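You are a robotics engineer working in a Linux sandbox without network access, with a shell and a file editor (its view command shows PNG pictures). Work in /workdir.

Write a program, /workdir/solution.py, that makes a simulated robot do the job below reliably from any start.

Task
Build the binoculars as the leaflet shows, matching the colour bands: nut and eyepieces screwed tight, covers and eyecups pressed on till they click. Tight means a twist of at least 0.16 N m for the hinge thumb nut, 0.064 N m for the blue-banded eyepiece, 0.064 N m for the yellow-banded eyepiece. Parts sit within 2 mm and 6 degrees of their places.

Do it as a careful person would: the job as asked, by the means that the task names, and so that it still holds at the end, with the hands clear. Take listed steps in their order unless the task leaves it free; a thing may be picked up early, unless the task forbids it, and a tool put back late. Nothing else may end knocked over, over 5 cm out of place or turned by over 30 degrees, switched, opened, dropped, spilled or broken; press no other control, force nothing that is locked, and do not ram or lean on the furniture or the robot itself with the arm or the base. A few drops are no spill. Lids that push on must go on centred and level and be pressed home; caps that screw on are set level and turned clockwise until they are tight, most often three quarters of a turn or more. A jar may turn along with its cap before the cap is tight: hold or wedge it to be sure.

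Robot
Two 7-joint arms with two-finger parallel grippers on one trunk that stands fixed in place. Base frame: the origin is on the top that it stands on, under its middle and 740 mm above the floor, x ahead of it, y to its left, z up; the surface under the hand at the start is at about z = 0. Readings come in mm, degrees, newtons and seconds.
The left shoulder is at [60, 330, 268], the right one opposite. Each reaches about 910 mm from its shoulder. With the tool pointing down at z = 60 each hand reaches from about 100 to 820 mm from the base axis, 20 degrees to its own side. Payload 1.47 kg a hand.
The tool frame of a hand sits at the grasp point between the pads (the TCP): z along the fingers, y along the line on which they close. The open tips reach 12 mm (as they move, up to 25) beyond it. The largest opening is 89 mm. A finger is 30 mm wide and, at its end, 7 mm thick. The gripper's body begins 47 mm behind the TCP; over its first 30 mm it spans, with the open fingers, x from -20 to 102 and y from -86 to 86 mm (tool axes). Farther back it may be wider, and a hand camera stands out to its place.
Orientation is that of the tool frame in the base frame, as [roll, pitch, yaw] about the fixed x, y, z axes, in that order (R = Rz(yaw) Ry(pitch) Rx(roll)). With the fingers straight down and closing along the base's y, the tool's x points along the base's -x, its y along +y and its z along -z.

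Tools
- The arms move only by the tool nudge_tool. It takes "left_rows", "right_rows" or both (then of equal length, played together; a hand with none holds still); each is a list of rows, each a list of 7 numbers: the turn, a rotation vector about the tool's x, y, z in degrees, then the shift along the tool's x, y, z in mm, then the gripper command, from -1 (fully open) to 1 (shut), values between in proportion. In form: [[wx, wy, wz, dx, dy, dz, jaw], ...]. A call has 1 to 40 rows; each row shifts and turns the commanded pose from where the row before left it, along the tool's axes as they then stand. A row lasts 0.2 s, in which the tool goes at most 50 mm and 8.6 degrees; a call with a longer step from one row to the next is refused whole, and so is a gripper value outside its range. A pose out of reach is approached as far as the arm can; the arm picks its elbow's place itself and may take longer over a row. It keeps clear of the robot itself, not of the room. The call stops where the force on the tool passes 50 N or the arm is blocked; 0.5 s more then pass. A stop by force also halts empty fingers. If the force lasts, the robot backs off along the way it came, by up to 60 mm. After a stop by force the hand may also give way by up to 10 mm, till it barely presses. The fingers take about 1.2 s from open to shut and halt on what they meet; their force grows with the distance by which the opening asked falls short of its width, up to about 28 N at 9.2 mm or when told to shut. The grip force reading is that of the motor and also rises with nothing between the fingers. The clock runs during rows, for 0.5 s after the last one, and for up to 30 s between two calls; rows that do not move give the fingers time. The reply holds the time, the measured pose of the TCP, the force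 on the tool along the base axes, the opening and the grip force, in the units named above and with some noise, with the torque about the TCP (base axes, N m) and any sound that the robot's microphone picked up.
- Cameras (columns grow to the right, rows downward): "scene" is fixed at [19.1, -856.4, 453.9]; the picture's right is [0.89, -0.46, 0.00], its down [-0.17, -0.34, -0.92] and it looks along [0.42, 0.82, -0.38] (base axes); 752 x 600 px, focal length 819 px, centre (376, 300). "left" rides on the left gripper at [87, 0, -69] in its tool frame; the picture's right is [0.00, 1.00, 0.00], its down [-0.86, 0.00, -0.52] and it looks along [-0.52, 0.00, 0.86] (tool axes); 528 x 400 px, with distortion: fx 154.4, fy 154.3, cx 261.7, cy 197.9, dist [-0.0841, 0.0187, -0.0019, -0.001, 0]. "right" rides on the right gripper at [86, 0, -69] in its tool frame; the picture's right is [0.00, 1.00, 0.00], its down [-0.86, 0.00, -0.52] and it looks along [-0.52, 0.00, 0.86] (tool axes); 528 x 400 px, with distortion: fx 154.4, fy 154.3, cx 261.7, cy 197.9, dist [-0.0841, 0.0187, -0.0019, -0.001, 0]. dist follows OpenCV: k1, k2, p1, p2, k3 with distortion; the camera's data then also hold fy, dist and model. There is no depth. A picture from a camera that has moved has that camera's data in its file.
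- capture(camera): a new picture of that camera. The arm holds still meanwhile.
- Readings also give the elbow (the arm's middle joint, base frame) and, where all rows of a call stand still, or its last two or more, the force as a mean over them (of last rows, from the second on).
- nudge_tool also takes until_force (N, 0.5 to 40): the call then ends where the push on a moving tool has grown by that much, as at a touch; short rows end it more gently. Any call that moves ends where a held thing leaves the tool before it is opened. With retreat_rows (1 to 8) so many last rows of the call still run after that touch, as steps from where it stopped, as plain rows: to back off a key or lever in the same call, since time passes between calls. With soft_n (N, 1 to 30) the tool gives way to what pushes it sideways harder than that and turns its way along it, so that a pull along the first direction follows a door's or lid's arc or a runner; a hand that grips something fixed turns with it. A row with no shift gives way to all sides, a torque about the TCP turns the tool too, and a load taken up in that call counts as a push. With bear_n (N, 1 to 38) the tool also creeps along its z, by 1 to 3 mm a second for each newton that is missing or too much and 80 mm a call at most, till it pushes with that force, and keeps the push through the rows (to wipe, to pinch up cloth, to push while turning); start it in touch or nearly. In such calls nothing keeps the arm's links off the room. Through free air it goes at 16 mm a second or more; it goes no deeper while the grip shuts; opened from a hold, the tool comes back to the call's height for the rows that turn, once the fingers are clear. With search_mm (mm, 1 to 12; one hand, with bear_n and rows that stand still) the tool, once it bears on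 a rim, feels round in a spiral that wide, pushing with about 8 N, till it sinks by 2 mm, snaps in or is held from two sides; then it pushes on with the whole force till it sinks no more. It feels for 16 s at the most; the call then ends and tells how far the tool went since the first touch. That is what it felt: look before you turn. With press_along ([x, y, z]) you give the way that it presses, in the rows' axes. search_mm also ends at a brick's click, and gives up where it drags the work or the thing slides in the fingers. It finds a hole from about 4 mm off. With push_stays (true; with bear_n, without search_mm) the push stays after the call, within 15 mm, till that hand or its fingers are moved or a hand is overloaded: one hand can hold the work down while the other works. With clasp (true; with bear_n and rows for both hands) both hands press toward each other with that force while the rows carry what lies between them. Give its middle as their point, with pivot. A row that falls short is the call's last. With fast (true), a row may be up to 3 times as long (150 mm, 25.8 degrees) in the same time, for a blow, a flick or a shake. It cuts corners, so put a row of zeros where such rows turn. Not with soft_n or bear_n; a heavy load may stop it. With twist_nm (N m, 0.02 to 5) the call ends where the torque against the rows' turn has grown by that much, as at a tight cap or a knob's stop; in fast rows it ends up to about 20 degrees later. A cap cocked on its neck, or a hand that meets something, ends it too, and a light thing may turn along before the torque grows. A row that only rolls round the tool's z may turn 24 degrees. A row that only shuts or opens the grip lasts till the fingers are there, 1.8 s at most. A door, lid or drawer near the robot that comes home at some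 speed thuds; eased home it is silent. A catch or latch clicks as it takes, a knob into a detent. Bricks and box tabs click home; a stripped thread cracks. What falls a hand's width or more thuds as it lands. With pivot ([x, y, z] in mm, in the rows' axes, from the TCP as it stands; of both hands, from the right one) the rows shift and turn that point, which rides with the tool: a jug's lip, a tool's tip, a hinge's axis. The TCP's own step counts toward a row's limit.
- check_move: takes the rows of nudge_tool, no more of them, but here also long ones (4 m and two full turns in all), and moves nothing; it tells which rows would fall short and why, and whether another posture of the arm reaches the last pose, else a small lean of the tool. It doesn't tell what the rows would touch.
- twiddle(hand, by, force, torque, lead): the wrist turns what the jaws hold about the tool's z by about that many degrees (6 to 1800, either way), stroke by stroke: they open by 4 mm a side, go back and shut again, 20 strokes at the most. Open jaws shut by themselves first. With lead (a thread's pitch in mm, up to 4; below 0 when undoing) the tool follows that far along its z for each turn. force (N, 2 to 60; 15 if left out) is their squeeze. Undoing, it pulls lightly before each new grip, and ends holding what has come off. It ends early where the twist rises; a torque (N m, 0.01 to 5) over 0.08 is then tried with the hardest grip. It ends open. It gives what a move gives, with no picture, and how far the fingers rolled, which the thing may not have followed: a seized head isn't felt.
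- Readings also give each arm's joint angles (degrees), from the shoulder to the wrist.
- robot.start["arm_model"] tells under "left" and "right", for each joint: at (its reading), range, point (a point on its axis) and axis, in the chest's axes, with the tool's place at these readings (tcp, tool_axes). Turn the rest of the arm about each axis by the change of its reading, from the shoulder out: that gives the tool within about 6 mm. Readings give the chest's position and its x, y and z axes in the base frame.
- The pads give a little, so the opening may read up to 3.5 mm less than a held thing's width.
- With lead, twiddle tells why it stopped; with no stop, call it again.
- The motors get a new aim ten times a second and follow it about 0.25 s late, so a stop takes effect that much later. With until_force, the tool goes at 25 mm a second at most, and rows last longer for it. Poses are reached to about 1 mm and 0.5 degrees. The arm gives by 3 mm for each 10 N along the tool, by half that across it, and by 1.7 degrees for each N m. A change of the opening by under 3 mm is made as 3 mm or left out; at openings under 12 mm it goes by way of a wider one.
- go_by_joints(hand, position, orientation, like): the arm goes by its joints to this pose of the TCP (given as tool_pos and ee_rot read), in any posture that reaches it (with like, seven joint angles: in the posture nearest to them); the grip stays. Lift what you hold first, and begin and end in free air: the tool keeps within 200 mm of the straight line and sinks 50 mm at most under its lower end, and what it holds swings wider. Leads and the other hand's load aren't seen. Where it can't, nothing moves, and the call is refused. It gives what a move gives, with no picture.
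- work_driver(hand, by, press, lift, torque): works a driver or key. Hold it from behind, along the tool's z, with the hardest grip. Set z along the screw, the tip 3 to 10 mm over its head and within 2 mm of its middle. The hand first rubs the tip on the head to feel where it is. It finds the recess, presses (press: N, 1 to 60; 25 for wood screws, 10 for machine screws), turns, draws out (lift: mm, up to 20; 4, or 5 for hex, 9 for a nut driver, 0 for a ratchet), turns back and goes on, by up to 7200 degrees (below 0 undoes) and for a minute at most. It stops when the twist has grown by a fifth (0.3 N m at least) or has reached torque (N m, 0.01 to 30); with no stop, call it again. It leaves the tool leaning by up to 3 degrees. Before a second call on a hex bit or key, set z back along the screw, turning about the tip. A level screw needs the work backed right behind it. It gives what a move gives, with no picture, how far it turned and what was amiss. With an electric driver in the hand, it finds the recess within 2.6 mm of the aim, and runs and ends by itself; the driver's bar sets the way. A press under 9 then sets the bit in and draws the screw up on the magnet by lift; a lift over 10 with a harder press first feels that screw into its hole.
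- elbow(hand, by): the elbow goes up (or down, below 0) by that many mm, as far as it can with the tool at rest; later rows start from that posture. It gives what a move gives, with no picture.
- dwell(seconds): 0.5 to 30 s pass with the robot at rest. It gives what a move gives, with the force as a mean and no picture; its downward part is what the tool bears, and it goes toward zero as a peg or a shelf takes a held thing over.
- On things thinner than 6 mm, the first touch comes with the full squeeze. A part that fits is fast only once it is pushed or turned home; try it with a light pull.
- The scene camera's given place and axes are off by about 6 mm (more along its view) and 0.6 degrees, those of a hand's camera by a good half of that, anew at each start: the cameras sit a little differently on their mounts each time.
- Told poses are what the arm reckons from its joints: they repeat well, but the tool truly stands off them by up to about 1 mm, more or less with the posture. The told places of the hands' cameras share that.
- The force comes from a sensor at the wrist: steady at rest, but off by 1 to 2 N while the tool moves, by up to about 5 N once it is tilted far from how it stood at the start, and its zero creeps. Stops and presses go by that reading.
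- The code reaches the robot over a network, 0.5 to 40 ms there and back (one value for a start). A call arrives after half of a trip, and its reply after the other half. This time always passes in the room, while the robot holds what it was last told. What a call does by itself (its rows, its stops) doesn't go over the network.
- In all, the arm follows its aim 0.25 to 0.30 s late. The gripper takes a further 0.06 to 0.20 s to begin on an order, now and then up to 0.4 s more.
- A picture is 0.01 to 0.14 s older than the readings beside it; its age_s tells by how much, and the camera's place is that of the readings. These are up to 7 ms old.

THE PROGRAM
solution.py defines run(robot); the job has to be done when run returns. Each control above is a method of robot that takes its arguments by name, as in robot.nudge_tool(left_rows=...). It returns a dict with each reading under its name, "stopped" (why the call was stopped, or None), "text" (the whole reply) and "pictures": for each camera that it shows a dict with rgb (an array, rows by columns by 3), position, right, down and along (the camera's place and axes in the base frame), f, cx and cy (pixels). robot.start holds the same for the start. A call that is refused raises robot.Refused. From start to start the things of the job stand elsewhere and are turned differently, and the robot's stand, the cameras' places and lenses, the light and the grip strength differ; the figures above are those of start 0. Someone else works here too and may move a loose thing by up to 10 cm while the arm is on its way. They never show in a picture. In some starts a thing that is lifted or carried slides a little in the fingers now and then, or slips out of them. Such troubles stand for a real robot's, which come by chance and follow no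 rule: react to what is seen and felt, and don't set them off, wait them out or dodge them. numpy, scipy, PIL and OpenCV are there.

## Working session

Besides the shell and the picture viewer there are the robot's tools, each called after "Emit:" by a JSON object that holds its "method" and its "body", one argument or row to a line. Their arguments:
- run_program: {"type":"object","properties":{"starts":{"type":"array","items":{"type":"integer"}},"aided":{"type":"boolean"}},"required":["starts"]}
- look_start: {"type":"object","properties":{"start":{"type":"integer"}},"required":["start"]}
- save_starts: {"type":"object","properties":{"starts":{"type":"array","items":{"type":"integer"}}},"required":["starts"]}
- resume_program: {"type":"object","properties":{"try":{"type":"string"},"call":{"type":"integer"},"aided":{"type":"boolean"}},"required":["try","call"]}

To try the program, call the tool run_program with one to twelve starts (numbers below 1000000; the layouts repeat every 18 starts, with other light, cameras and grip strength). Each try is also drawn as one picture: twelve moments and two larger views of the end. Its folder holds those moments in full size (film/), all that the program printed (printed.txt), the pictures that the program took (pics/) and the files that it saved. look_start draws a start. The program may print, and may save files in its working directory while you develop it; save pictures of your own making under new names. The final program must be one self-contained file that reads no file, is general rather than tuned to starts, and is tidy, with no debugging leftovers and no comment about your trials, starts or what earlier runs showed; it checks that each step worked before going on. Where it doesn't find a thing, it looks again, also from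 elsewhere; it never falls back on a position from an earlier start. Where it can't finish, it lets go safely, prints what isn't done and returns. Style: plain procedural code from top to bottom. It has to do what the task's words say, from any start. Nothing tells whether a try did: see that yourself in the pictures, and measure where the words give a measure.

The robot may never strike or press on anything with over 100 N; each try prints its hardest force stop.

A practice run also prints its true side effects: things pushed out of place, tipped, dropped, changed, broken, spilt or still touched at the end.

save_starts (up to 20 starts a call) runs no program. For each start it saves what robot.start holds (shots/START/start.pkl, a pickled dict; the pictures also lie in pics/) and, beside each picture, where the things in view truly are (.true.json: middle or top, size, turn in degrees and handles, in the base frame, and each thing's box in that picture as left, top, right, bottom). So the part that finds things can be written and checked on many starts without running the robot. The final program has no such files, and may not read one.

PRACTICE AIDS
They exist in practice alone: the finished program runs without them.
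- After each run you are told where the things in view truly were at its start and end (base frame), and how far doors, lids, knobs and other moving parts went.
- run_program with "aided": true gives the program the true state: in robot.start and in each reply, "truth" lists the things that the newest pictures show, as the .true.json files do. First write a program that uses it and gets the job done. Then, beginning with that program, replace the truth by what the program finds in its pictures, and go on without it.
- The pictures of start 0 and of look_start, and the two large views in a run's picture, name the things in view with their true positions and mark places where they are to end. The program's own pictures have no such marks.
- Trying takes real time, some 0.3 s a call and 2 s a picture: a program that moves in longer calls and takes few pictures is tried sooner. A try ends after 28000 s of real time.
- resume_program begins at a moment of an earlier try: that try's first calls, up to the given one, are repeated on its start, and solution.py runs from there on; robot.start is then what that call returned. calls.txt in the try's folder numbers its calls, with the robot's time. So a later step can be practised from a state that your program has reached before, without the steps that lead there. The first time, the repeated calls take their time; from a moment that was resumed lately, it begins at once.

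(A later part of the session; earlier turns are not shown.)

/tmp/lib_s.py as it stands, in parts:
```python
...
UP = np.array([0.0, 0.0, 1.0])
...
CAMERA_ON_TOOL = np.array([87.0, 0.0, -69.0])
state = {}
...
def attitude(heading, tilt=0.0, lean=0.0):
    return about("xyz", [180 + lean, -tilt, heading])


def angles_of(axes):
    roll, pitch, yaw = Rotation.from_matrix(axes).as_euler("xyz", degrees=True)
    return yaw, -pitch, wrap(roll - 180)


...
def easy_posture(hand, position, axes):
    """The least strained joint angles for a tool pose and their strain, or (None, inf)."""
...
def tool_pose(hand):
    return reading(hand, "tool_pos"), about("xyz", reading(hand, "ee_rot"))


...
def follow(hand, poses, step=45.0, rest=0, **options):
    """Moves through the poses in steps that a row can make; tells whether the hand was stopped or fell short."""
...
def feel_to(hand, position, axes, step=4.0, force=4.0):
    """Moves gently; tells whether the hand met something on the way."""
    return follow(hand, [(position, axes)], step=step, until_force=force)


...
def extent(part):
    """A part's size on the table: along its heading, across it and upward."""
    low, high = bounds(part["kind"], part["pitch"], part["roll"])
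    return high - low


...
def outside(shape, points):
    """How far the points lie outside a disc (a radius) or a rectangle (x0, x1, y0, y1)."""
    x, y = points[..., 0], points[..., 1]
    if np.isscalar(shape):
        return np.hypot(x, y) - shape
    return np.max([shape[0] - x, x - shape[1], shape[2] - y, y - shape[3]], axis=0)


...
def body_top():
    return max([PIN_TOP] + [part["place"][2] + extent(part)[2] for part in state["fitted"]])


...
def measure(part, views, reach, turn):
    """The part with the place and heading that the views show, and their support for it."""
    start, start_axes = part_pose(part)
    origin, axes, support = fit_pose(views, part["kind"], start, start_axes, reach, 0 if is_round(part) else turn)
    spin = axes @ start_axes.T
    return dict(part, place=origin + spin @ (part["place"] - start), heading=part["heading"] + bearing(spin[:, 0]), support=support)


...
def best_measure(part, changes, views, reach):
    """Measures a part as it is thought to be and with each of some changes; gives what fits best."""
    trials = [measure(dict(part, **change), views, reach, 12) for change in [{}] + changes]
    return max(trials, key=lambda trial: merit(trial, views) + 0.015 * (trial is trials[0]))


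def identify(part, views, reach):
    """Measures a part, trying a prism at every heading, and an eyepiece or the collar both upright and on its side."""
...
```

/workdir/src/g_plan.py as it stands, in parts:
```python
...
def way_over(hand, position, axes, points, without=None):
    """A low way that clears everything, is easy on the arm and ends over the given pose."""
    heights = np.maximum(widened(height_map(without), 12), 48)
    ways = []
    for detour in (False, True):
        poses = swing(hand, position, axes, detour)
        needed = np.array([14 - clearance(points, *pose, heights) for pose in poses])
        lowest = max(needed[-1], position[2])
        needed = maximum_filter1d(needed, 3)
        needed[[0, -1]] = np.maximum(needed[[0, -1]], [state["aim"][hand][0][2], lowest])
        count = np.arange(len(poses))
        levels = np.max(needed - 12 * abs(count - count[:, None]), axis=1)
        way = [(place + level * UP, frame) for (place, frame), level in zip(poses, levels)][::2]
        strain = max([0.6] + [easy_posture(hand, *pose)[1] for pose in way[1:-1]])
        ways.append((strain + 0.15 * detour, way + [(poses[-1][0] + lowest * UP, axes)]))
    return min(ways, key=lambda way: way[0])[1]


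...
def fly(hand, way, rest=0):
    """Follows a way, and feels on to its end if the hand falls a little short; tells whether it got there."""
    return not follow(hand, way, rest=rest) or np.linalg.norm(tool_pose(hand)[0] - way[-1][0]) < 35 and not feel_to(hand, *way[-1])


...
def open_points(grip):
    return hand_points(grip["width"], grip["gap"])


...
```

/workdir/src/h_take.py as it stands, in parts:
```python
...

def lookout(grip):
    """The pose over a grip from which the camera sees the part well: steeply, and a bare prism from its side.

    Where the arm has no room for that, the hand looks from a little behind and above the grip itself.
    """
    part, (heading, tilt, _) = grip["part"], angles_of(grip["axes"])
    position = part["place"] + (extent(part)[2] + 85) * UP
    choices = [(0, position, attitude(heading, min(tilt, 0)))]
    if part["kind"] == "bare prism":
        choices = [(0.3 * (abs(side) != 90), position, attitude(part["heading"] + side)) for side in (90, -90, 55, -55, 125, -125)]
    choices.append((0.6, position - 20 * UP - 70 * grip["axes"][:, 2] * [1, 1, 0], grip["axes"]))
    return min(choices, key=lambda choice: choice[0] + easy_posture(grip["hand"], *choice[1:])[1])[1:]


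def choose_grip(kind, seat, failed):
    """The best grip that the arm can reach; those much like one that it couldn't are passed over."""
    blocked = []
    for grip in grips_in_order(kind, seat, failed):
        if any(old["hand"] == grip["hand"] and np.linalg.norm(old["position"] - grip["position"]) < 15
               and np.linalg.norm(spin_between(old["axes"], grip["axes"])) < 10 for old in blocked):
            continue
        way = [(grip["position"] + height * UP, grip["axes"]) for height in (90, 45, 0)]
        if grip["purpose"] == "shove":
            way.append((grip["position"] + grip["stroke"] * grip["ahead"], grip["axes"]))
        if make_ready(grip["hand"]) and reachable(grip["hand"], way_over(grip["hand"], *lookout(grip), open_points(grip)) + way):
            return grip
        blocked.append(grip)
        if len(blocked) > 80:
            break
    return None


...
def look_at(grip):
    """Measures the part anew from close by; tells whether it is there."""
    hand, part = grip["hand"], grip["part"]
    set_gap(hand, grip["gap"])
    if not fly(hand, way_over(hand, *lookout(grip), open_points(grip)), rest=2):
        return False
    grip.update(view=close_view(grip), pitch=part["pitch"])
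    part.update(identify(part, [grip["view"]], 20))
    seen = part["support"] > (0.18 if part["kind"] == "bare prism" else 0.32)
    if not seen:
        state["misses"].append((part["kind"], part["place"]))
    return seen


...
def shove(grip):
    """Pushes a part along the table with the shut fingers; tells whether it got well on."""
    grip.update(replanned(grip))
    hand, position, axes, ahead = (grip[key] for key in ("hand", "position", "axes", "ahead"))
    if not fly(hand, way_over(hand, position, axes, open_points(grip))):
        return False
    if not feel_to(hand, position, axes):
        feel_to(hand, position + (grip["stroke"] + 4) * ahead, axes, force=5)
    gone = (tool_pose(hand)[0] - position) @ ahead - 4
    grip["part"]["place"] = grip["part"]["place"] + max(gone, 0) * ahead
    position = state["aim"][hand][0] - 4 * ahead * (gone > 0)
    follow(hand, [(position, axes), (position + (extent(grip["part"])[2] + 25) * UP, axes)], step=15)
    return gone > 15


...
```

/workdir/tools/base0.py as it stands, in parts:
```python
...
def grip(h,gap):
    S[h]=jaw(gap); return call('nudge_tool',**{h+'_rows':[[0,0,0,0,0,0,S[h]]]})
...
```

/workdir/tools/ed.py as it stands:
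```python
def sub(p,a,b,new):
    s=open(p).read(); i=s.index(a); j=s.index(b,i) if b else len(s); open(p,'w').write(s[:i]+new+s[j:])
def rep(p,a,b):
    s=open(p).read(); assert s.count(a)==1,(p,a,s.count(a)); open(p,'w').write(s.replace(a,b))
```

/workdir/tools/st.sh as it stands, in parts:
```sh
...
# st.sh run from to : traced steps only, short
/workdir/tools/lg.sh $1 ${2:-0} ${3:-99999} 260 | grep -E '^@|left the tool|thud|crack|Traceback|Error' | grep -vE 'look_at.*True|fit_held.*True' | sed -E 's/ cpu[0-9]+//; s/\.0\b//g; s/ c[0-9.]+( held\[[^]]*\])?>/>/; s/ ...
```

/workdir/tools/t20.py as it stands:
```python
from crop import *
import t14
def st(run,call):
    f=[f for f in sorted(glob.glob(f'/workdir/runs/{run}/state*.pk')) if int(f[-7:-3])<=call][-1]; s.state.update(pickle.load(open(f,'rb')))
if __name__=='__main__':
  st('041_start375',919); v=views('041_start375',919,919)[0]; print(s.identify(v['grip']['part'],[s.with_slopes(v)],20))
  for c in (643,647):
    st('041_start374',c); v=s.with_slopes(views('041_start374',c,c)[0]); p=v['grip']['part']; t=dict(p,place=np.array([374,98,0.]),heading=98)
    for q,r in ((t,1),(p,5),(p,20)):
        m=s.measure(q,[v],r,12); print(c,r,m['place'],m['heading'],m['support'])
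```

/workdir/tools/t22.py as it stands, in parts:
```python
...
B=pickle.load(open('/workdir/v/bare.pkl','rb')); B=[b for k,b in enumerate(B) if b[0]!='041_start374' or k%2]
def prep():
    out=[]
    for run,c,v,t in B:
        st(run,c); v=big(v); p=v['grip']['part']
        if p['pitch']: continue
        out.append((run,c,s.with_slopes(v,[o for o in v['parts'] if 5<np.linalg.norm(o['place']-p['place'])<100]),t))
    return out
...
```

```bash
cd /workdir; cat src/c_cam.py src/d_parts.py src/f_fit.py
```

```text
# ---------------------------------------------------------------- cameras

def picture_axes(picture):
    return np.array([picture["right"], picture["down"], picture["along"]], float)


def nominal_mount(hand):
    """The told place and axes of a hand camera in its tool's frame."""
    picture = state["robot"].start["pictures"][hand]
    position, axes = tool_pose(hand)
    return axes.T @ (np.array(picture["position"]) - position), picture_axes(picture) @ axes


def take_view(hand):
    picture = command("capture", camera=hand)["pictures"][hand]
    return {"hand": hand, "rgb": np.asarray(picture["rgb"], np.float32), "gap": float(reading(hand, "finger_gap")),
            "position": tool_pose(hand)[0], "axes": picture_axes(picture).T @ state["mount"][hand][1],
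            "focal": np.array([picture["f"], picture["fy"]]), "centre": np.array([picture["cx"], picture["cy"]]),
            "dist": np.array(picture["dist"], float)}


def aim(view, error=None):
    """Sets the view's camera place and axes from the tool pose and the mount's error."""
    error = state["mount_error"][view["hand"]] if error is None else error
    place, axes = state["mount"][view["hand"]]
    view["eye"] = view["position"] + view["axes"] @ (place + axes.T @ error[:3])
    view["frame"] = Rotation.from_rotvec(error[3:], degrees=True).as_matrix() @ axes @ view["axes"].T
    return view


def project(view, points):
    local = (points - view["eye"]) @ view["frame"].T
    x, y = np.moveaxis(np.clip(local[..., :2] / np.maximum(local[..., 2:], 1e-3), -4, 4), -1, 0)
    k1, k2, p1, p2 = view["dist"][:4]
    r2 = x * x + y * y
    gain = 1 + k1 * r2 + k2 * r2 * r2
    bent = np.stack([x * gain + 2 * p1 * x * y + p2 * (r2 + 2 * x * x),
                     y * gain + 2 * p2 * x * y + p1 * (r2 + 2 * y * y)], -1)
    return bent * view["focal"] + view["centre"]


def pixels_at(image, spots, how=cv2.INTER_LINEAR):
    return cv2.remap(image, spots.astype(np.float32), None, how)



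# ---------------------------------------------------------------- the parts

# Length, width and height of each kind as it stands in the binoculars, its origin in the middle of its foot.
SIZES = {
    "collar": (18, 18, 14), "red ring": (28, 28, 10), "nut": (24, 24, 14),
    "mounted prism": (42, 22, 20), "bare prism": (42, 20, 20),
    "blue cover": (59, 58, 71), "yellow cover": (59, 58, 71),
    "blue eyepiece": (24, 24, 36), "yellow eyepiece": (24, 24, 36),
    "dioptre ring": (34, 34, 9), "eyecup": (35, 35, 18),
}
# For what is screwed on: travel per turn, travel in all, degrees per row and the twist that counts as tight.
THREADS = {"nut": (1.2, 7.3, 12, 0.16), "blue eyepiece": (9, 13, 4, 0.064), "yellow eyepiece": (9, 13, 4, 0.064)}
# How far a part's top is pitched toward its heading: upright, on its side, or a cover on its neck and an edge.
STANDING, LYING, TIPPED = 0, 90, 140


def circle(radius, z, x=0.0, y=0.0):
    angles = np.linspace(0, 2 * np.pi, 32, endpoint=False)
    return np.c_[x + radius * np.cos(angles), y + radius * np.sin(angles), np.full(32, z)]


def drum(radius, z0, z1, x=0.0, y=0.0):
    return np.vstack([circle(radius, z0, x, y), circle(radius, z1, x, y)])


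def cover_solids(side):
    posts = [np.vstack([drum(6, 2, 49.5, x, y), circle(4.5, 51, x, y)]) for x in (-23, 23) for y in (-22.5, 22.5)]
    return [np.vstack(posts), drum(15.3, 51, 71, -10.9, -10.2 * side)]


def prism_side(y):
    return np.vstack([corners(-21, 21, y, y, 0, 2), corners(-3, 3, y, y, 20, 20)])


EYEPIECE = [drum(10.4, 0, 6), drum(11.2, 6, 20), drum(11.9, 20, 36)]
# What shows of each part is the outline of some convex solids, and rims: loops that may lie within it.
SOLIDS = {
    "collar": [drum(9, 0, 14)], "red ring": [drum(14, 0, 10)], "nut": [np.vstack([circle(11.8, 12), circle(10.7, 14)])],
    "mounted prism": [corners(-21, 21, -11, 11, 0, 20)], "bare prism": [prism_side(-10.2)],
    "blue cover": cover_solids(1), "yellow cover": cover_solids(-1),
    "blue eyepiece": EYEPIECE, "yellow eyepiece": EYEPIECE,
    "dioptre ring": [drum(17, 0, 9)], "eyecup": [drum(17.1, 0, 18)],
}
RIMS = {"collar": [circle(4.6, 14)], "red ring": [circle(4.6, 10)], "dioptre ring": [circle(12.8, 9)],
        "bare prism": [prism_side(10.2)]}
LYING_RIMS = {"mounted prism": [prism_side(-11) * [1, 1, -1] + 20 * UP]}


def is_round(part):
    return part["pitch"] == STANDING and SIZES[part["kind"]][0] == SIZES[part["kind"]][1]


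@functools.cache
def bounds(kind, pitch, roll):
    """Opposite corners of the box round a part that is rolled about its own axis and then pitched."""
    length, width, height = SIZES[kind]
    points = corners(-length / 2, length / 2, -width / 2, width / 2, 0, height)
    if pitch and "cover" in kind:
        points = np.vstack(SOLIDS[kind])
    points = points @ about("zy", [roll, pitch]).T
    return points.min(0), points.max(0)


def extent(part):
    """A part's size on the table: along its heading, across it and upward."""
    low, high = bounds(part["kind"], part["pitch"], part["roll"])
    return high - low


def part_pose(part):
    """Origin and axes of a part on the table."""
    middle = bounds(part["kind"], part["pitch"], part["roll"])[0] + extent(part) * [0.5, 0.5, 0]
    turn = about("z", part["heading"])
    return part["place"] - turn @ middle, turn @ about("zy", [part["roll"], part["pitch"]])


def outside(shape, points):
    """How far the points lie outside a disc (a radius) or a rectangle (x0, x1, y0, y1)."""
    x, y = points[..., 0], points[..., 1]
    if np.isscalar(shape):
        return np.hypot(x, y) - shape
    return np.max([shape[0] - x, x - shape[1], shape[2] - y, y - shape[3]], axis=0)


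def footprint(part, points):
    length, width, _ = extent(part)
    shape = length / 2 if is_round(part) else (-length / 2, length / 2, -width / 2, width / 2)
    return outside(shape, (points - part["place"]) @ about("z", part["heading"]))


# ---------------------------------------------------------------- measuring a part by its edges

def outline(view, kind, origin, axes):
    """Points on the edges of a part as the view sees them, and for each a point a little farther along its edge."""
    rims = (RIMS if axes[2, 2] > 0.5 else LYING_RIMS).get(kind, [])
    solids = [origin + solid @ axes.T for solid in SOLIDS[kind] + rims]
    flats = [np.float32(project(view, solid)) for solid in solids]
    hulls = [cv2.convexHull(flat, returnPoints=False)[:, 0] for flat in flats]
    edges = []
    for k, hull in enumerate(hulls):
        loop = np.r_[hull, hull[0]]
        way = np.r_[0, np.cumsum(np.linalg.norm(np.diff(flats[k][loop], axis=0), axis=1))]
        marks = np.arange(0, way[-1] - 0.3, max(1.5, way[-1] / 150)) + [[0], [0.3]]
        pairs = np.stack([np.interp(marks, way, values) for values in solids[k][loop].T], -1)
        others = [flats[m][hulls[m]] for m in range(len(SOLIDS[kind])) if m != k < len(SOLIDS[kind])]
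        shown = [all(cv2.pointPolygonTest(other, spot, True) < -1 for other in others) for spot in project(view, pairs[0]).tolist()]
        edges.append(pairs[:, shown])
    return np.concatenate(edges, axis=1)


def normals(view, points, ahead):
    along = project(view, ahead) - project(view, points)
    return unit(np.c_[-along[:, 1], along[:, 0]])


def solids_of(part):
    origin, axes = part_pose(part)
    return [origin + solid @ axes.T for solid in SOLIDS[part["kind"]]]


def with_slopes(view, others=()):
    """Adds the view's open pixels, their tones and colour gradients; the stand, the body and other parts are left out."""
    hiding = [state["body"] + corners(*PLATE, 0, 8, step=20), body_hull()] + [solid for part in others for solid in solids_of(part)]
    smooth, table = cv2.GaussianBlur(view["rgb"], (0, 0), 0.7), np.median(view["rgb"][20:200, 150:380], axis=(0, 1))
    view["open"] = np.minimum(open_picture(aim(view)), open_picture(view, hiding) - 1)
    view["slopes"] = [np.gradient(smooth / np.median(table), axis=axis) * (view["open"] > 1)[..., None] for axis in (1, 0)]
    view["tones"] = tones(smooth) - tones(table)
    return view


def edge_support(view, spots, across):
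    """How clearly the view shows an edge at each spot, from 0 to 1."""
    right, down = view["slopes"]
    change = (pixels_at(right, spots, cv2.INTER_CUBIC) * across[:, :1] + pixels_at(down, spots, cv2.INTER_CUBIC) * across[:, 1:])
    strength = np.linalg.norm(change, axis=-1)
    return strength / (strength + 0.12)


def shifted(points, middle, move):
    """Points after a move over the table: along x, along y and a turn about their middle."""
    return (points - middle) @ about("z", move[2]).T + middle + move * [1, 1, 0]


def fit_pose(views, kind, origin, axes, reach, turn):
    """Slides and turns a part on the table till its outline meets the edges in the views best."""
    while reach > 0.15:
        middle = origin + axes[:, 2] * SIZES[kind][2] / 2
        steps = np.linspace(-1, 1, max(7, int(1.5 * reach) | 1))
        moves = np.stack(np.meshgrid(steps * reach, steps * reach, np.linspace(-turn, turn, 7 if turn else 1)), -1).reshape(-1, 3)
        total, count = np.zeros(len(moves)), 1e-9
        for view in views:
            if abs(project(view, middle) - view["centre"]).max() > 300:
                continue
            points, ahead = outline(view, kind, origin, axes)
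            spots = project(view, points)
            shown = pixels_at(view["open"], spots[None])[0] > 1
            if shown.sum() > 5:
                rates = np.array([project(view, shifted(points, middle, move)) - spots for move in np.eye(3)])
                trials = spots[shown] + np.tensordot(moves, rates[:, shown], 1)
                total += edge_support(view, trials, normals(view, points, ahead)[shown]).sum(1)
                count += shown.sum()
        move = moves[np.argmax(total - 1e-6 * abs(moves).sum(1))]
        origin, axes = shifted(origin, middle, move), about("z", move[2]) @ axes
        reach, turn = min(reach / 3.5, 2.9), turn / 2.5
    return origin, axes, total.max() / count


def measure(part, views, reach, turn):
    """The part with the place and heading that the views show, and their support for it."""
    start, start_axes = part_pose(part)
    origin, axes, support = fit_pose(views, part["kind"], start, start_axes, reach, 0 if is_round(part) else turn)
    spin = axes @ start_axes.T
    return dict(part, place=origin + spin @ (part["place"] - start), heading=part["heading"] + bearing(spin[:, 0]), support=support)


def band_match(part, view):
    """The share of a banded part's band, as far as it faces the camera, that shows the band's colour."""
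    colour, name = part["kind"].split()
    radius, height, x, y = (15.3, 62.6, -10.9, -10.2 if colour == "blue" else 10.2) if name == "cover" else (11.9, 25, 0, 0)
    origin, axes = part_pose(part)
    points = origin + drum(radius, height - 2, height + 2, x, y) @ axes.T
    facing = dot(unit(points - points.mean(0)), unit(view["eye"] - points))
    _, red, yellow = pixels_at(view["tones"], project(view, points[np.argsort(facing)[-16:]][None]))[0].T
    return np.mean(yellow < -0.25 if colour == "blue" else (yellow > 0.4) & (red > 0.06))


def olive_patch(part, view):
    """The pixels of the olive patch that lies most where a cover is thought to be."""
    _, red, yellow = np.moveaxis(view["tones"], -1, 0)
    olive = cv2.morphologyEx(np.uint8((yellow > 0.17) & (yellow - 2 * red > 0.33) & (red < 0.06)), cv2.MORPH_OPEN, np.ones((3, 3)))
    labels = cv2.connectedComponents(olive)[1]
    votes = np.bincount(labels[box_pixels(part, view) > 0], minlength=2)[1:]
    patch = np.zeros_like(olive)
    if votes.any():
        cv2.fillConvexPoly(patch, cv2.convexHull(cv2.findNonZero(np.uint8(labels == votes.argmax() + 1))), 1)
    return patch & (view["open"] > 1)


def box_pixels(part, view):
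    return paint_hull(np.zeros(view["open"].shape, np.uint8), view, solids_of(part)[0], 1) & (view["open"] > 1)


def overlap(part, views, patches):
    """How well a cover's box coincides with the olive patches, from 0 to 1."""
    boxes = [box_pixels(part, view) for view in views]
    return (sum(np.count_nonzero(box & patch) for box, patch in zip(boxes, patches))
            / (sum(np.count_nonzero(box | patch) for box, patch in zip(boxes, patches)) + 1))


def under(patches, views, place):
    """The middle of what the patches hide near a place, at about half a cover's height."""
    near = place + corners(-110, 110, -110, 110, 27, 31, 3)
    hits = sum(pixels_at(patch, project(view, near[None]))[0] * 1.0 for patch, view in zip(patches, views))
    return np.average(near, axis=0, weights=hits ** 2 + np.full(len(near), 1e-9)) * [1, 1, 0]


def identify_cover(part, views):
    """Measures a cover in each way that it can rest, starting from the place and heading that suit its olive patch."""
    patches = [olive_patch(part, view) for view in views]
    middle = under(patches, views, part["place"])
    upright = dict(part, pitch=STANDING, place=middle)
    middle = 2 * middle - under([box_pixels(upright, view) for view in views], views, middle)
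    rests = [(STANDING, 0), (TIPPED, 0), (TIPPED, 270 if "blue" in part["kind"] else 90)] + [(LYING, roll) for roll in (0, 90, 180, 270)]
    trials = []
    for (pitch, roll), quarter in itertools.product(rests, (0, 90, 180, 270)):
        guesses = [dict(part, pitch=pitch, roll=roll, heading=part["heading"] + quarter + turn) for turn in range(-45, 45, 15)]
        for guess in guesses:
            box = solids_of(guess)[0]
            guess["place"] = guess["place"] + (middle - (box.min(0) + box.max(0)) / 2) * [1, 1, 0]
        trial = measure(max(guesses, key=lambda guess: overlap(guess, views, patches)), views, 9, 10)
        same = (pitch, roll, quarter) == (part["pitch"], part["roll"], 0)
        trial["overlap"] = overlap(trial, views, patches)
        trials.append((merit(trial, views) + 0.6 * trial["overlap"] + 0.015 * same, trial))
    best = max(trials, key=lambda trial: trial[0])[1]
    return dict(best, support=best["support"] * (best["overlap"] > 0.6))


def hole_match(part, view):
    """Tells whether the collar shows a dark hole from above just if it is thought to stand."""
    rings = part["place"] + np.stack([circle(1.5, 14), circle(7, 14)])
    hole, rim = pixels_at(view["tones"], project(view, rings))[..., 0].mean(1)
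    return (hole < rim - 0.4) == (part["pitch"] == STANDING)


def merit(part, views):
    match = band_match if part["kind"].startswith(("blue", "yellow")) else hole_match if part["kind"] == "collar" else None
    return part["support"] + 0.2 * sum(match(part, view) / len(views) for view in views if match)


def best_measure(part, changes, views, reach):
    """Measures a part as it is thought to be and with each of some changes; gives what fits best."""
    trials = [measure(dict(part, **change), views, reach, 12) for change in [{}] + changes]
    return max(trials, key=lambda trial: merit(trial, views) + 0.015 * (trial is trials[0]))


def identify(part, views, reach):
    """Measures a part, trying a prism at every heading, and an eyepiece or the collar both upright and on its side."""
    if "cover" in part["kind"]:
        return identify_cover(part, views)
    turns = (20, -20, 40, -40, 60, -60, 80, -80, 180) if "prism" in part["kind"] else () if is_round(part) else (28, -28)
    part = best_measure(part, [{"heading": part["heading"] + turn} for turn in turns], views, reach)
    if "eyepiece" not in part["kind"] and part["kind"] != "collar":
        return part
    ways = [{"pitch": LYING, "heading": part["heading"] + turn} for turn in range(0, 360, 180 if part["pitch"] else 30)]
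    return best_measure(part, ways + [{"pitch": STANDING}], views, 12)


def sharpen(part, views):
    """Measures a part from the map in the views that see it most steeply and freely."""
    def worth(view):
        margin = pixels_at(view["open"], project(view, part["place"][None, None]))[0, 0]
        return (margin > 4) * (0.8 + 0.2 * (margin > 12)) * unit(view["eye"] - part["place"])[2]
    return identify(part, [view for view in sorted(views, key=worth)[-4:] if worth(view) > 0.5], 8)
```

```bash
cd /workdir; cp -r src src_041; cat tools/ed.py; cat tools/t22.py; cat src/d_map.py; cat tools/dev.py
```

```text
def sub(p,a,b,new):
    s=open(p).read(); i=s.index(a); j=s.index(b,i) if b else len(s); open(p,'w').write(s[:i]+new+s[j:])
def rep(p,a,b):
    s=open(p).read(); assert s.count(a)==1,(p,a,s.count(a)); open(p,'w').write(s.replace(a,b))
from t20 import *
B=pickle.load(open('/workdir/v/bare.pkl','rb')); B=[b for k,b in enumerate(B) if b[0]!='041_start374' or k%2]
def prep():
    out=[]
    for run,c,v,t in B:
        st(run,c); v=big(v); p=v['grip']['part']
        if p['pitch']: continue
        out.append((run,c,s.with_slopes(v,[o for o in v['parts'] if 5<np.linalg.norm(o['place']-p['place'])<100]),t))
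    return out
def evalu(P,f,name):
    rows=[]; rng=np.random.default_rng(0)
    for run,c,v,t in P:
        p=v['grip']['part']; m=f(p,v); d=(m['place'][:2]-t['centre'][:2]); e=np.linalg.norm(d); h=abs((m['heading']-t['yaw']+90)%180-90)
        rows.append((e,h,m['support']))
        if e>3 or h>7: print('   ',run,c,'e%.1f h%.0f sup%.2f'%rows[-1])
    r=np.array(rows); print(name,len(r),'e',np.percentile(r[:,0],[50,90,100]),'h',np.percentile(r[:,1],[50,90,100]),'sup',np.percentile(r[:,2],[0,10,50,100]))
if __name__=='__main__':
    P=prep()[::2]+prep()[-8:]; evalu(P,lambda p,v:s.identify(p,[v],20),'base')
    far=[s.identify(dict(v['grip']['part'],place=v['grip']['part']['place']+50*v['axes'][:,1]*[1,1,0]),[v],20)['support'] for _,_,v,_ in P[::3]]; print('empty',np.sort(far))

# ---------------------------------------------------------------- the table from above

MAP_STEP = 2.0
MAP_X = np.arange(-40.0, 720.0, MAP_STEP)
MAP_Y = np.arange(-640.0, 640.0, MAP_STEP)
MAP = np.stack(np.meshgrid(MAP_X, MAP_Y, [0.0], indexing="ij"), -1)[:, :, 0]


def corners(x0, x1, y0, y1, z0, z1, step=1000):
    """Points that fill a box, at least its corners."""
    sides = [np.linspace(low, high, int((high - low) / step) + 2) for low, high in ((x0, x1), (y0, y1), (z0, z1))]
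    return np.stack(np.meshgrid(*sides), -1).reshape(-1, 3)


def paint_hull(pixels, view, points, value):
    """Paints the outline of those points that lie before the camera."""
    points = points[unit(points - view["eye"]) @ view["frame"][2] > 0.28]
    if len(points):
        cv2.fillConvexPoly(pixels, cv2.convexHull(np.round(project(view, points)).astype(np.int32)), value)
    return pixels


def open_picture(view, hiding=()):
    """How many pixels each pixel lies from the hand, from the given solids and from the picture's border."""
    half = view["gap"] / 2
    fingers = [corners(-17, 17, half - 1, half + 9, -30, tip_reach(view["gap"]) + 1),
               corners(-20, 20, half - 1, half + 35, -47, -28)]
    free = np.zeros(view["rgb"].shape[:2], np.uint8)
    free[2:280, 2:-2] = 1
    for solid in [view["position"] + block * [1, side, 1] @ view["axes"].T for block in fingers for side in (1, -1)] + list(hiding):
        paint_hull(free, view, solid, 0)
    return cv2.distanceTransform(free, cv2.DIST_L2, 3)


def tones(rgb):
    """Lightness, red against green and yellow against blue, on a logarithmic scale."""
    return np.log(np.maximum(rgb, 0) + 10) @ np.float32([[1 / 3, 1, 0.5], [1 / 3, -1, 0.5], [1 / 3, 0, -1]])


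def table_tone(tone, weight):
    """The tone of the bare table at each cell, carried on under whatever lies on it."""
    level = np.median(tone[weight > 0.2 * weight.max()], axis=0)
    for spread, slack in ((40, 0.45), (20, 0.25), (14, 0.12)):
        off = abs(tone - level)
        bare = np.float32((off[..., 0] < slack) & (off[..., 1:].max(-1) < 0.09) & (weight > 0))[..., None]
        share = cv2.GaussianBlur(bare, (0, 0), spread)[..., None] + 0.03
        level = level + cv2.GaussianBlur((tone - level) * bare, (0, 0), spread) / share
    return level


def top_map(views, height, hiding=()):
    """Blends the views into a map of tones relative to the table's; also gives how well each cell is seen."""
    total, seen = np.zeros(MAP.shape, np.float32), np.zeros(MAP.shape[:2], np.float32)
    points = MAP + height * UP
    for view in views:
        spots, ray = project(aim(view), points), unit(points - view["eye"])
        clear = np.minimum(open_picture(view) / 15, 1) * np.minimum(open_picture(view, hiding) / 3, 1)
        weight = np.float32(pixels_at(clear, spots) * np.maximum(-ray[..., 2] - 0.5, 0) ** 4
                            * np.clip((ray @ view["frame"][2] - 0.45) * 10, 0, 1))
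        tone = tones(pixels_at(view["rgb"], spots))
        total += weight[..., None] * (tone - table_tone(tone, weight))
        seen += weight
    return total / (seen[..., None] + 1e-7), seen



# ---- development hooks
import pickle, sys, time, traceback
np.set_printoptions(precision=1, suppress=True, linewidth=200)
LOG = open('log.txt', 'w', buffering=1); KEPT = []; CALLS = [0]
def note(*a): print(*a, file=LOG)
def slim(o):
    if isinstance(o, dict): return {k: (v.astype(np.uint8) if k == 'rgb' else slim(v)) for k, v in o.items() if k not in ('slopes', 'open', 'view', 'tones')}
    if isinstance(o, (list, tuple)): return [slim(v) for v in o]
    return o.copy() if isinstance(o, np.ndarray) else o
def brief(o):
    if isinstance(o, dict) and 'spec' in o: return f"<{o['hand']} {o['purpose']} {o['part']['kind']} {o['part']['place'][:2]} {o['part']['heading']:.0f} spec{np.array(o['spec'])} c{o['cost']:.1f}" + (f" held{o['held'][0]}" if 'held' in o else '') + '>'
    if isinstance(o, dict) and 'kind' in o: return f"<{o['kind']} {o['place'][:2]} {o['heading']:.0f} fit{o.get('fit',0):.2f} sup{o.get('support',0):.2f}{' p%d r%d' % (o['pitch'], o['roll']) if o['pitch'] else ''}>"
    if isinstance(o, np.ndarray): return str(o) if o.size < 4 else str(np.array(angles_of(o))) if o.shape == (3, 3) else '..'
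    if isinstance(o, list): return f'[{len(o)}]'
    if isinstance(o, tuple): return '(' + ' '.join(map(brief, o)) + ')'
    if isinstance(o, float): return f'{o:.2f}'
    return str(o)[:40]
_command = command
def command(name, **k):
    r = _command(name, **k); CALLS[0] += 1; state['last'] = r
    if r.get('clock', 0) > 2900 and not RESUME: raise TimeoutError('dev time cap')
    if name in ('capture', 'check_move') and 'heard' in r.get('text', ''): note('      HEARD in', name, [l for l in r['text'].split('\n') if 'heard' in l])
    if name == 'capture':
        T = r.get('truth') or []
        for t in T: state.setdefault('truth', {})[t['name'] + str(round(t['centre'][0] / 30)) + str(round(t['centre'][1] / 30))] = t
        return r
    h = k.get('hand') or ('left' if 'left_rows' in k else 'right')
    if name == 'check_move':
        if h + ' hand would fall short' in r: note('      SHORT', h, str(r[h + ' hand would fall short'])[:200])
        return r
    rows = k.get(h + '_rows', []); snd = [l[:80] for l in r['text'].split('\n') if l.startswith('heard')]
    note(f"      {CALLS[0]} {r['clock']:.0f}s {h[0]} {name[:5]}{len(rows)}", *[f'{a[:5]}={v:.2f}' for a, v in k.items() if isinstance(v, (int, float))], np.array(r[h + '_tool_pos']), np.array(angles_of(tool_pose(h)[1])), 'F', np.array(r[h + '_wrist_force']), 'M', r[h + '_moment'], 'gap', r[h + '_finger_gap'], *(['q', np.round(r[h + '_joint angles']).astype(int)] if len(rows) > 7 and len(k) == 1 or not rows else []), ('STOP ' + r['stopped'][:70]) if r['stopped'] else '', *snd)
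    return r
_take_view = take_view
def take_view(hand):
    v = _take_view(hand); f = sys._getframe(1); f = f.f_back if f.f_code.co_name == 'close_view' else f; grip = f.f_locals.get('grip')
    v['tag'] = f.f_locals.get('tag', f.f_code.co_name); v['truth'] = state['last'].get('truth'); v['call'] = CALLS[0]; v['step'] = len(state['fitted'])
    k = slim(v); k['grip'] = slim(grip); k['pin'] = slim(state['pin']); k['parts'] = slim(state['parts'])
    if hand in state['pin']: aim(k)
    pickle.dump(k, open(f'view{CALLS[0]:04d}.pkl', 'wb'))
    if grip and v['truth']:
        near = min(v['truth'], key=lambda t: np.linalg.norm(np.array(t['centre']) - (tool_pose(hand)[0] + 15 * tool_pose(hand)[1][:, 2] if 'held' in grip else grip['part']['place'])))
        note('     truth', v['tag'], near['name'], near['centre'], near['yaw'], near['tilt'], 'in tool', (np.array(near['centre']) - tool_pose(hand)[0]) @ tool_pose(hand)[1])
    return v
def traced(name):
    f = globals()[name]
    def g(*a, **k):
        t = time.process_time(); r = f(*a, **k)
        note(f"@{CALLS[0]} {state['reply']['clock']:.0f}s", name, *map(brief, a), '->', brief(r), f'cpu{time.process_time()-t:.0f}')
        if name == 'look_at': note('     looked', brief(a[0]['part']))
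        if name == 'take_stock': note(*['\n   ' + brief(p) for p in state['parts']])
        if name == 'calibrate': note('   ', state['mount_error'][a[0]], state['pin'][a[0]])
        if name in ('do_step', 'get_bearings', 'put_down'): pickle.dump(slim({k: v for k, v in state.items() if k not in ('robot', 'reply', 'last')}), open(f'state{CALLS[0]:04d}.pk', 'wb'))
        return r
    globals()[name] = g
def peek(name, after):
    f = globals()[name]
    def g(grip, *a):
        if not after and holds(grip) and AIDED[0]: _peek(grip, name)
        r = f(grip, *a)
        if after and AIDED[0]: _peek(dict(grip, held=r), name)
        return r
    globals()[name] = g
def _peek(grip, tag): take_view(grip['hand'])
AIDED = [False]
peek('seat_in_hand', 1); peek('feel_in', 0); peek('let_go', 0)
for _n in 'calibrate take_stock get_bearings choose_grip look_at take put_down shove get_clear press_home feel_in screw_tight push touch_top grip_again comes_off fit_held do_step'.split():
    if _n in globals(): traced(_n)
_measure = measure
def measure(part, views, *a):
    r = _measure(part, views, *a)
    if sys._getframe(1).f_code.co_name == 'take': note('     measured', brief(r))
    return r
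_run = run
def run(robot):
    AIDED[0] = 'truth' in robot.start
    try:
        if RESUME:
            state.update(misses=[], spots=[], clicks=0); state.update(pickle.load(open(RESUME, 'rb')), robot=robot, reply=robot.start); [p.update(pitch=90 * p['lying'], roll=(p.get('roll', 0) + 270) % 360 * p['lying'], hand='left') for p in state['parts'] + state['fitted'] if 'pitch' not in p]; CALLS[0] = int(RESUME[-7:-3]); state['aim'] = {h: tool_pose(h) for h in SIDE}
            for kind, seat, entry in STEPS[len(state['fitted']):LAST]:
                if not do_step(kind, np.array(seat, float), entry): print('FAILED', kind); break
        else:
            del STEPS[99:]; _run(robot)
    except Exception:
        note(traceback.format_exc()); print(traceback.format_exc()[-600:])
```

```bash
cd /workdir; cat src/e_find.py
```

```text
# ---------------------------------------------------------------- finding the parts on the map

BLACK, OLIVE, BLUE, YELLOW = (-1.1, 0, 0), (-0.33, -0.1, 0.4), (-0.2, -0.27, -0.5), (-0.17, 0.18, 0.85)
FROSTED = (0.36, -0.07, 0)
# A kind, its pitch, and its patches on the map: each a tone and a radius or (x0, x1, y0, y1).
LOOKS = [
    ("collar", STANDING, [((-0.15, 0.24, 0.9), 9.5), ((-1.0, 0.24, 0.8), 4.5)]),
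    ("red ring", STANDING, [((-0.2, 0.9, 0.52), 14.5), ((-0.95, 0.7, 0.4), 4.5)]),
    ("nut", STANDING, [((0.47, 0.04, 0.08), 11.3)]),
    ("mounted prism", STANDING, [((-0.62, 0.03, 0.05), (-23, 23, -12.5, 12.5))]),
    ("bare prism", STANDING, [((-0.3, 0, 0), (-18, 18, -13, 13))]),
    ("mounted prism", LYING, [((-0.5, 0.03, 0.05), (-11, 9, -22, 22)), (FROSTED, (4, 11, -19, 19)), (FROSTED, (-3, 6, -13, 13)),
                              (FROSTED, (-10, 0, -6, 6))]),
    ("bare prism", LYING, [(FROSTED, (-11, -4, -19, 19)), (FROSTED, (-6, 3, -13, 13)), (FROSTED, (0, 10, -6, 6))]),
    ("dioptre ring", STANDING, [((0.4, 0.04, 0.08), 17), ((-0.38, 0, 0.02), 12.3)]),
    ("eyecup", STANDING, [((-1.3, 0, 0), 18.5), ((-0.57, 0, 0), 9)]),
] + [look for colour, band in (("blue", BLUE), ("yellow", YELLOW)) for look in (
    (colour + " cover", LYING, [(OLIVE, (-39, 19, -31, 31)), (band, (22, 33, -4, 27))]),
    (colour + " cover", LYING, [(OLIVE, (-39, 19, -31, 31)), (band, (22, 33, -27, 4))]),
    (colour + " cover", STANDING, [(OLIVE, (-31, 31, -31, 31)), (band, (-25, 3, -25, 3)), (BLACK, (-21, -1, -21, -1))]),
    (colour + " eyepiece", LYING, [(BLACK, (-19, 19, -12, 12)), (band, (2, 12, -12, 12))]),
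    (colour + " eyepiece", STANDING, [(np.add(BLACK, band) / 2, 15), (BLACK, 9)]))]
LOW_MAP, HIGH_MAP = 9.0, 46.0
PLATE = (-45, 46, -100, 100)
PIN_TOP = 105.0
WORK_RADIUS = 540
# The trunk and the arms' bases: place, radius and height.
PILLARS = (([0, 0, 0], 48, 80), ([60, 330, 0], 66, 330), ([60, -330, 0], 66, 330))


def best_pattern(picture, zones, headings, region):
    """Where in a region of the map the weighted means over some rectangles add up highest: fit, place, heading."""
    half = int(max(np.abs(shape).max() for _, shape, _ in zones) / MAP_STEP) + 4
    cells = np.stack(np.meshgrid(*[np.arange(-half, half + 1) * MAP_STEP] * 2, indexing="ij"), -1)
    results = []
    for heading in headings:
        gaps = [(weight, outside(shape, cells @ about("z", heading)[:2, :2]), depth) for weight, shape, depth in zones]
        masks = [(weight, (gap <= 0) & (gap > -depth)) for weight, gap, depth in gaps]
        fit = cv2.filter2D(picture, -1, np.float32(sum(weight * mask / mask.sum() for weight, mask in masks)))
        fit *= outside(region, MAP) < 0
        results.append((fit.max(), MAP[np.unravel_index(fit.argmax(), fit.shape)], heading))
    return max(results, key=lambda result: result[0])


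def find_stand_and_leaflet(views):
    """Finds the bright stand plate with the dark body on it, and the leaflet's pale front edge behind them."""
    tone = top_map(views, LOW_MAP)[0]
    zones = ((1, (-44, 44, -98, 98), 10), (-1, (-52, 52, -106, 106), 8), (-0.5, (-24, 24, -62, 62), 24))
    fit, state["body"], _ = best_pattern(np.clip(tone[..., 0], -0.4, 0.4), zones, [0], (130, 500, -300, 300))
    pale = np.clip(tone[..., 0] + 2 * tone[..., 2], -0.1, 0.5)
    zones = ((1, (0, 10, -210, 210), 9), (-1, (-12, -2, -210, 210), 9))
    state["leaflet"] = best_pattern(pale, zones, np.arange(-15, 15.1, 1.5), (state["body"][0] + 120, 700, -400, 400))[1:]
    return fit > 0.25


def body_top():
    return max([PIN_TOP] + [part["place"][2] + extent(part)[2] for part in state["fitted"]])


def body_hull():
    return state["body"] + corners(-31, 31, -76, 76, 9, body_top() - 12, step=15)


def tall_things():
    """The leaflet and the body, as points whose hulls hide the table behind them."""
    place, heading = state["leaflet"]
    sheet = corners(0, 1, -212, 212, 0, 268, step=15)
    sheet[:, 0] = sheet[:, 2] / 2.4 + sheet[:, 0] * (268 - sheet[:, 2]) * 0.7 - 4
    return [place + sheet @ about("z", heading).T, body_hull()]


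def template(patches, heading):
    """The tones of some patches on map cells about their middle, and the cells on which to compare them."""
    half = int(max(np.max(np.abs(shape)) for _, shape in patches) * 0.75) + 7
    cells = np.stack(np.meshgrid(*[np.arange(-half, half + 1) * MAP_STEP] * 2, indexing="ij"), -1)
    gaps = [outside(shape, cells @ about("z", heading)[:2, :2]) for _, shape in patches]
    away = np.min(gaps, axis=0)
    paint = np.exp(-np.maximum(away, 0) / 7)[..., None] * [-0.22, 0, 0]
    for (tone, _), gap in zip(patches, gaps):
        paint += (tone - paint) / (1 + np.exp(gap / 1.1))[..., None]
    return np.float32(paint), np.float32(away < 9)


def matches(tone, kind, pitch, patches):
    """The likely places of a part with this look; a fit of 1 is perfect and one of 0 is bare table."""
    stress = np.float32([1.0, 2.5, 1.8])
    tone = cv2.GaussianBlur(tone * stress, (0, 0), 0.8)
    power = (tone ** 2).sum(-1)
    headings = [0] if np.isscalar(patches[0][1]) else range(0, 180 if "prism" in kind and not pitch else 360, 12)
    fits = []
    for heading in headings:
        paint, window = template(patches, heading)
        paint = cv2.GaussianBlur(paint * stress, (0, 0), 0.8) * window[..., None]
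        shared = sum(cv2.filter2D(tone[..., k], -1, paint[..., k]) for k in range(3))
        fits.append(2 * shared / (cv2.filter2D(power, -1, window) + (paint ** 2).sum()))
    best, turn = np.max(fits, axis=0), np.argmax(fits, axis=0)
    peaks = np.argwhere((best == cv2.dilate(best, np.ones((11, 11)))) & (best > 0.55))
    return [{"kind": kind, "fit": best[i, j], "place": MAP[i, j], "heading": headings[turn[i, j]], "pitch": pitch,
             "roll": 270 * (pitch == LYING)} for i, j in peaks]


def find_parts(maps, wanted):
    """The best match on the maps for each entry in the list of wanted kinds; places that proved empty count for less."""
    free = ((outside(PLATE, MAP - state["body"]) > 0) & (outside(WORK_RADIUS, MAP - state["body"]) < 0))[..., None]
    found, wanted = [], list(wanted)
    likely = [part for look in LOOKS if look[0] in wanted
              for part in matches(maps[HIGH_MAP if "cover" in look[0] else LOW_MAP] * free, *look)]
    for part in likely:
        part["fit"] -= 0.1 * sum(kind == part["kind"] and np.linalg.norm(place - part["place"]) < 25 for kind, place in state["misses"])
    for part in sorted(likely, key=lambda part: -part["fit"]):
        apart = [footprint(other, part["place"]) for other in found] + [outside(r + 8, part["place"] - at) for at, r, _ in PILLARS]
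        if part["kind"] in wanted and min(apart) > 7:
            wanted.remove(part["kind"])
            found.append(part)
    return found


def find_furniture(tone, seen):
    """The heights of what stands on the table besides the job's own things."""
    known = [footprint(part, MAP) - (26 if "cover" in part["kind"] else 9) for part in state["parts"]]
    place, heading = state["leaflet"]
    on_leaflet = (MAP - place) @ about("z", heading)
    known += [outside(PLATE, MAP - state["body"]) - 10, outside((-12, 400, -220, 220), on_leaflet)]
    marked = ((abs(tone[..., 0]) > 0.2) | (abs(tone[..., 1:]).max(-1) > 0.1)) & (np.min(known, axis=0) > 0)
    marked = cv2.morphologyEx(np.uint8(marked & (MAP[..., 0] > state["body"][0] + 120)), cv2.MORPH_CLOSE, np.ones((5, 5)))
    marked = cv2.morphologyEx(marked, cv2.MORPH_OPEN, np.ones((9, 9)))
    heights = np.maximum(85.0 * np.maximum.accumulate(marked, axis=0), 8.0 * (seen < 2e-5))
    slope = np.clip(14 + 2.4 * on_leaflet[..., 0], 5, 272) * (outside((-8, 400, -213, 213), on_leaflet) < 0)
    return np.maximum(heights, slope)
```

```bash
cd /workdir; cat > /tmp/p1.py <<'EOF'
import sys; sys.path.insert(0,'/workdir/tools')
from ed import *
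g='/workdir/src/g_plan.py'; h='/workdir/src/h_take.py'
rep(g,'''        lowest = max(needed[-1], position[2])
        needed = maximum_filter1d(needed, 3)
        needed[[0, -1]] = np.maximum(needed[[0, -1]], [state["aim"][hand][0][2], lowest])
''','''        ends = state["aim"][hand][0][2], max(needed[-1], position[2])
        needed = np.maximum(maximum_filter1d(needed, 3), min(ends))
        needed[[0, -1]] = np.maximum(needed[[0, -1]], ends)
''')
rep(g,'way + [(poses[-1][0] + lowest * UP, axes)]','way + [(poses[-1][0] + ends[1] * UP, axes)]')
sub(h,'def lookout(grip):','def choose_grip','''def lookout(grip):
    """The pose over a grip from which the camera sees the part well: steeply, past the body, and a bare prism from its side.

    Where the arm has no room for that, the hand looks from a little behind and above the grip itself.
    """
    def cost(price, position, axes):
        sight = np.linspace(part["place"], position + axes @ CAMERA_ON_TOOL, 30) - state["body"]
        hidden = ((outside((-44, 44, -89, 89), sight) < 0) & (sight[:, 2] < body_top())).any()
        return price + hidden + easy_posture(grip["hand"], position, axes)[1]
    part, (heading, tilt, _) = grip["part"], angles_of(grip["axes"])
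    position = part["place"] + (extent(part)[2] + 85) * UP
    choices = [((0.5 + abs(turn) / 300) * (turn != 0), position, attitude(heading + turn, min(tilt, 0))) for turn in range(-120, 121, 60)]
    if part["kind"] == "bare prism":
        choices = [(0.3 * (abs(side) != 90), position, attitude(part["heading"] + side)) for side in (90, -90, 55, -55, 125, -125)]
    choices.append((0.6, position - 20 * UP - 70 * grip["axes"][:, 2] * [1, 1, 0], grip["axes"]))
    return min(choices, key=lambda choice: cost(*choice))[1:]


''')
rep(h,'''    if not fly(hand, way_over(hand, *lookout(grip), open_points(grip)), rest=2):
        return False
''','''    way = way_over(hand, *lookout(grip), open_points(grip))
    if follow(hand, way, rest=2) and np.linalg.norm(tool_pose(hand)[0] - way[-1][0]) > 40:
        return False
''')
rep(h,'''    if not feel_to(hand, position, axes):
        feel_to(hand, position + (grip["stroke"] + 4) * ahead, axes, force=5)
''','''    for _ in range(0 if feel_to(hand, position, axes) else 6):
        before = tool_pose(hand)[0]
        if not feel_to(hand, position + (grip["stroke"] + 4) * ahead, axes, force=5) or (tool_pose(hand)[0] - before) @ ahead < 4:
            break
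''')
EOF
python3 /tmp/p1.py; cat > tools/t24.py <<'EOF'
from t22 import *
P=prep()[::2]+prep()[-8:]
def two(p,v,bonus):
    near=s.best_measure(p,[{"heading":p["heading"]+t} for t in (20,-20)],[v],6)
    far=s.identify(p,[v],20)
    return near,far
R=[]
for run,c,v,t in P:
    p=v['grip']['part']; near,far=two(p,v,0)
    f=lambda m:(np.linalg.norm(m['place'][:2]-t['centre'][:2]),abs((m['heading']-t['yaw']+90)%180-90),m['support'] if 'support' in m else 0)
    R.append((f(p),f(near),f(far)))
    if max(R[-1][1][0],R[-1][2][0])>3 or max(R[-1][1][1],R[-1][2][1])>7: print(run,c,v['tag'],'prior e%.1f h%.0f s%.2f | near e%.1f h%.0f s%.2f | far e%.1f h%.0f s%.2f'%(R[-1][0]+R[-1][1]+R[-1][2]))
R=np.array(R); print(len(R),np.percentile(R[:,0,0],[50,90]),np.percentile(R[:,2,2],[10,50,90]))
EOF
cd tools; time python3 t24.py
```

```text
037_start326 298 look_at prior e15.3 h89 s0.38 | near e10.2 h61 s0.19 | far e4.6 h2 s0.27
037_start327 539 look_at prior e15.0 h12 s0.28 | near e8.8 h1 s0.18 | far e1.5 h0 s0.26
037_start332 476 look_at prior e19.9 h1 s0.21 | near e13.6 h36 s0.20 | far e3.3 h5 s0.24
037_start338 272 look_at prior e3.9 h1 s0.36 | near e3.9 h1 s0.00 | far e3.9 h1 s0.00
037_start338 318 look_at prior e14.4 h2 s0.33 | near e5.7 h15 s0.24 | far e1.4 h1 s0.30
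037_start340 284 look_at prior e9.0 h90 s0.37 | near e4.1 h79 s0.23 | far e26.0 h80 s0.22
037_start340 382 look_at prior e14.3 h4 s0.26 | near e6.1 h13 s0.20 | far e3.4 h4 s0.22
037_start340 447 look_at prior e13.8 h8 s0.25 | near e4.6 h3 s0.28 | far e0.6 h1 s0.35
037_start340 531 look_at prior e20.8 h2 s0.38 | near e9.8 h9 s0.20 | far e1.1 h0 s0.28
039_start326 303 look_at prior e2.2 h0 s0.38 | near e1.4 h4 s0.34 | far e8.6 h85 s0.38
039_start326 311 look_at prior e4.3 h76 s0.21 | near e3.9 h90 s0.21 | far e3.9 h89 s0.21
039_start326 452 look_at prior e16.8 h22 s0.33 | near e20.1 h2 s0.18 | far e1.1 h2 s0.22
039_start345 304 look_at prior e15.7 h16 s0.32 | near e7.2 h10 s0.22 | far e0.5 h1 s0.29
039_start345 314 look_at prior e19.7 h2 s0.25 | near e19.7 h2 s0.22 | far e0.6 h1 s0.32
041_start371 563 look_at prior e1.8 h2 s0.46 | near e3.0 h8 s0.28 | far e2.6 h8 s0.28
041_start374 563 look_at prior e3.4 h3 s0.42 | near e3.4 h3 s0.00 | far e3.4 h3 s0.00
041_start376 583 look_at prior e5.1 h12 s0.27 | near e1.1 h2 s0.31 | far e9.2 h88 s0.33
041_start376 595 look_at prior e21.8 h89 s0.22 | near e27.7 h84 s0.21 | far e29.0 h88 s0.21
041_start376 650 look_at prior e16.8 h7 s0.28 | near e8.7 h7 s0.19 | far e1.6 h1 s0.23
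041_start376 683 look_at prior e18.0 h10 s0.35 | near e9.7 h4 s0.25 | far e1.1 h1 s0.34
041_start376 683 look_at prior e18.0 h10 s0.35 | near e9.7 h4 s0.25 | far e1.1 h1 s0.34
73 [ 1.41 16.57] [0.22 0.32 0.43]
real	0m49.479s
user	1m26.429s
sys	0m3.020s
```

```bash
cd /workdir/tools; cat > t24.py <<'EOF'
from t22 import *
P=prep()
R=[]
for run,c,v,t in P:
    p=v['grip']['part']
    T=[s.measure(dict(p,heading=p['heading']+k),[v],20,12) for k in (0,20,-20,40,-40,60,-60,80,-80)]
    R.append([(np.linalg.norm(m['place'][:2]-t['centre'][:2]),abs((m['heading']-t['yaw']+90)%180-90),m['support'],np.sin(np.radians(m['heading']-p['heading']))**2) for m in T])
R=np.array(R); np.save('/workdir/v/bareR.npy',R)
for w in (0,.02,.04,.06,.08,.12):
    k=np.argmax(R[...,2]-w*R[...,3]+0.015*(np.arange(9)==0),1); B=R[np.arange(len(R)),k]
    bad=(B[:,0]>5.5)|(B[:,1]>12); print(w,len(R),bad.sum(),[(P[i][0][-6:],P[i][1],round(B[i,2],2)) for i in np.where(bad)[0]])
print(np.sort(B[~bad,2])[:25].round(2))
EOF
time python3 t24.py
```

```text
0 129 12 [('art326', 294, np.float64(0.38)), ('art332', 469, np.float64(0.21)), ('art340', 277, np.float64(0.37)), ('art340', 284, np.float64(0.22)), ('art326', 303, np.float64(0.38)), ('art326', 307, np.float64(0.21)), ('art326', 311, np.float64(0.21)), ('art345', 310, np.float64(0.25)), ('art374', 647, np.float64(0.23)), ('art376', 583, np.float64(0.33)), ('art376', 587, np.float64(0.22)), ('art376', 595, np.float64(0.21))]
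0.02 129 9 [('art332', 469, np.float64(0.21)), ('art340', 284, np.float64(0.22)), ('art326', 303, np.float64(0.38)), ('art326', 307, np.float64(0.21)), ('art326', 311, np.float64(0.21)), ('art345', 310, np.float64(0.25)), ('art374', 647, np.float64(0.23)), ('art376', 587, np.float64(0.22)), ('art376', 595, np.float64(0.21))]
0.04 129 8 [('art332', 469, np.float64(0.21)), ('art340', 284, np.float64(0.22)), ('art326', 307, np.float64(0.21)), ('art326', 311, np.float64(0.21)), ('art345', 310, np.float64(0.25)), ('art374', 647, np.float64(0.23)), ('art376', 587, np.float64(0.22)), ('art376', 595, np.float64(0.21))]
0.06 129 9 [('art326', 298, np.float64(0.21)), ('art332', 469, np.float64(0.21)), ('art340', 284, np.float64(0.22)), ('art326', 307, np.float64(0.21)), ('art326', 311, np.float64(0.21)), ('art345', 310, np.float64(0.25)), ('art374', 647, np.float64(0.23)), ('art376', 587, np.float64(0.22)), ('art376', 595, np.float64(0.21))]
0.08 129 9 [('art326', 298, np.float64(0.21)), ('art332', 469, np.float64(0.21)), ('art340', 284, np.float64(0.22)), ('art326', 307, np.float64(0.21)), ('art326', 311, np.float64(0.21)), ('art345', 310, np.float64(0.25)), ('art374', 647, np.float64(0.23)), ('art376', 587, np.float64(0.22)), ('art376', 595, np.float64(0.21))]
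0.12 129 9 [('art326', 298, np.float64(0.21)), ('art332', 469, np.float64(0.21)), ('art340', 284, np.float64(0.22)), ('art326', 307, np.float64(0.21)), ('art326', 311, np.float64(0.21)), ('art345', 310, np.float64(0.25)), ('art374', 647, np.float64(0.23)), ('art376', 587, np.float64(0.22)), ('art376', 595, np.float64(0.21))]
[0.   0.   0.19 0.19 0.22 0.22 0.23 0.24 0.24 0.25 0.25 0.25 0.25 0.26 0.26 0.26 0.26 0.26 0.26 0.27 0.27 0.27 0.27 0.27 0.28]
real	1m11.511s
user	2m9.183s
sys	0m6.115s
```

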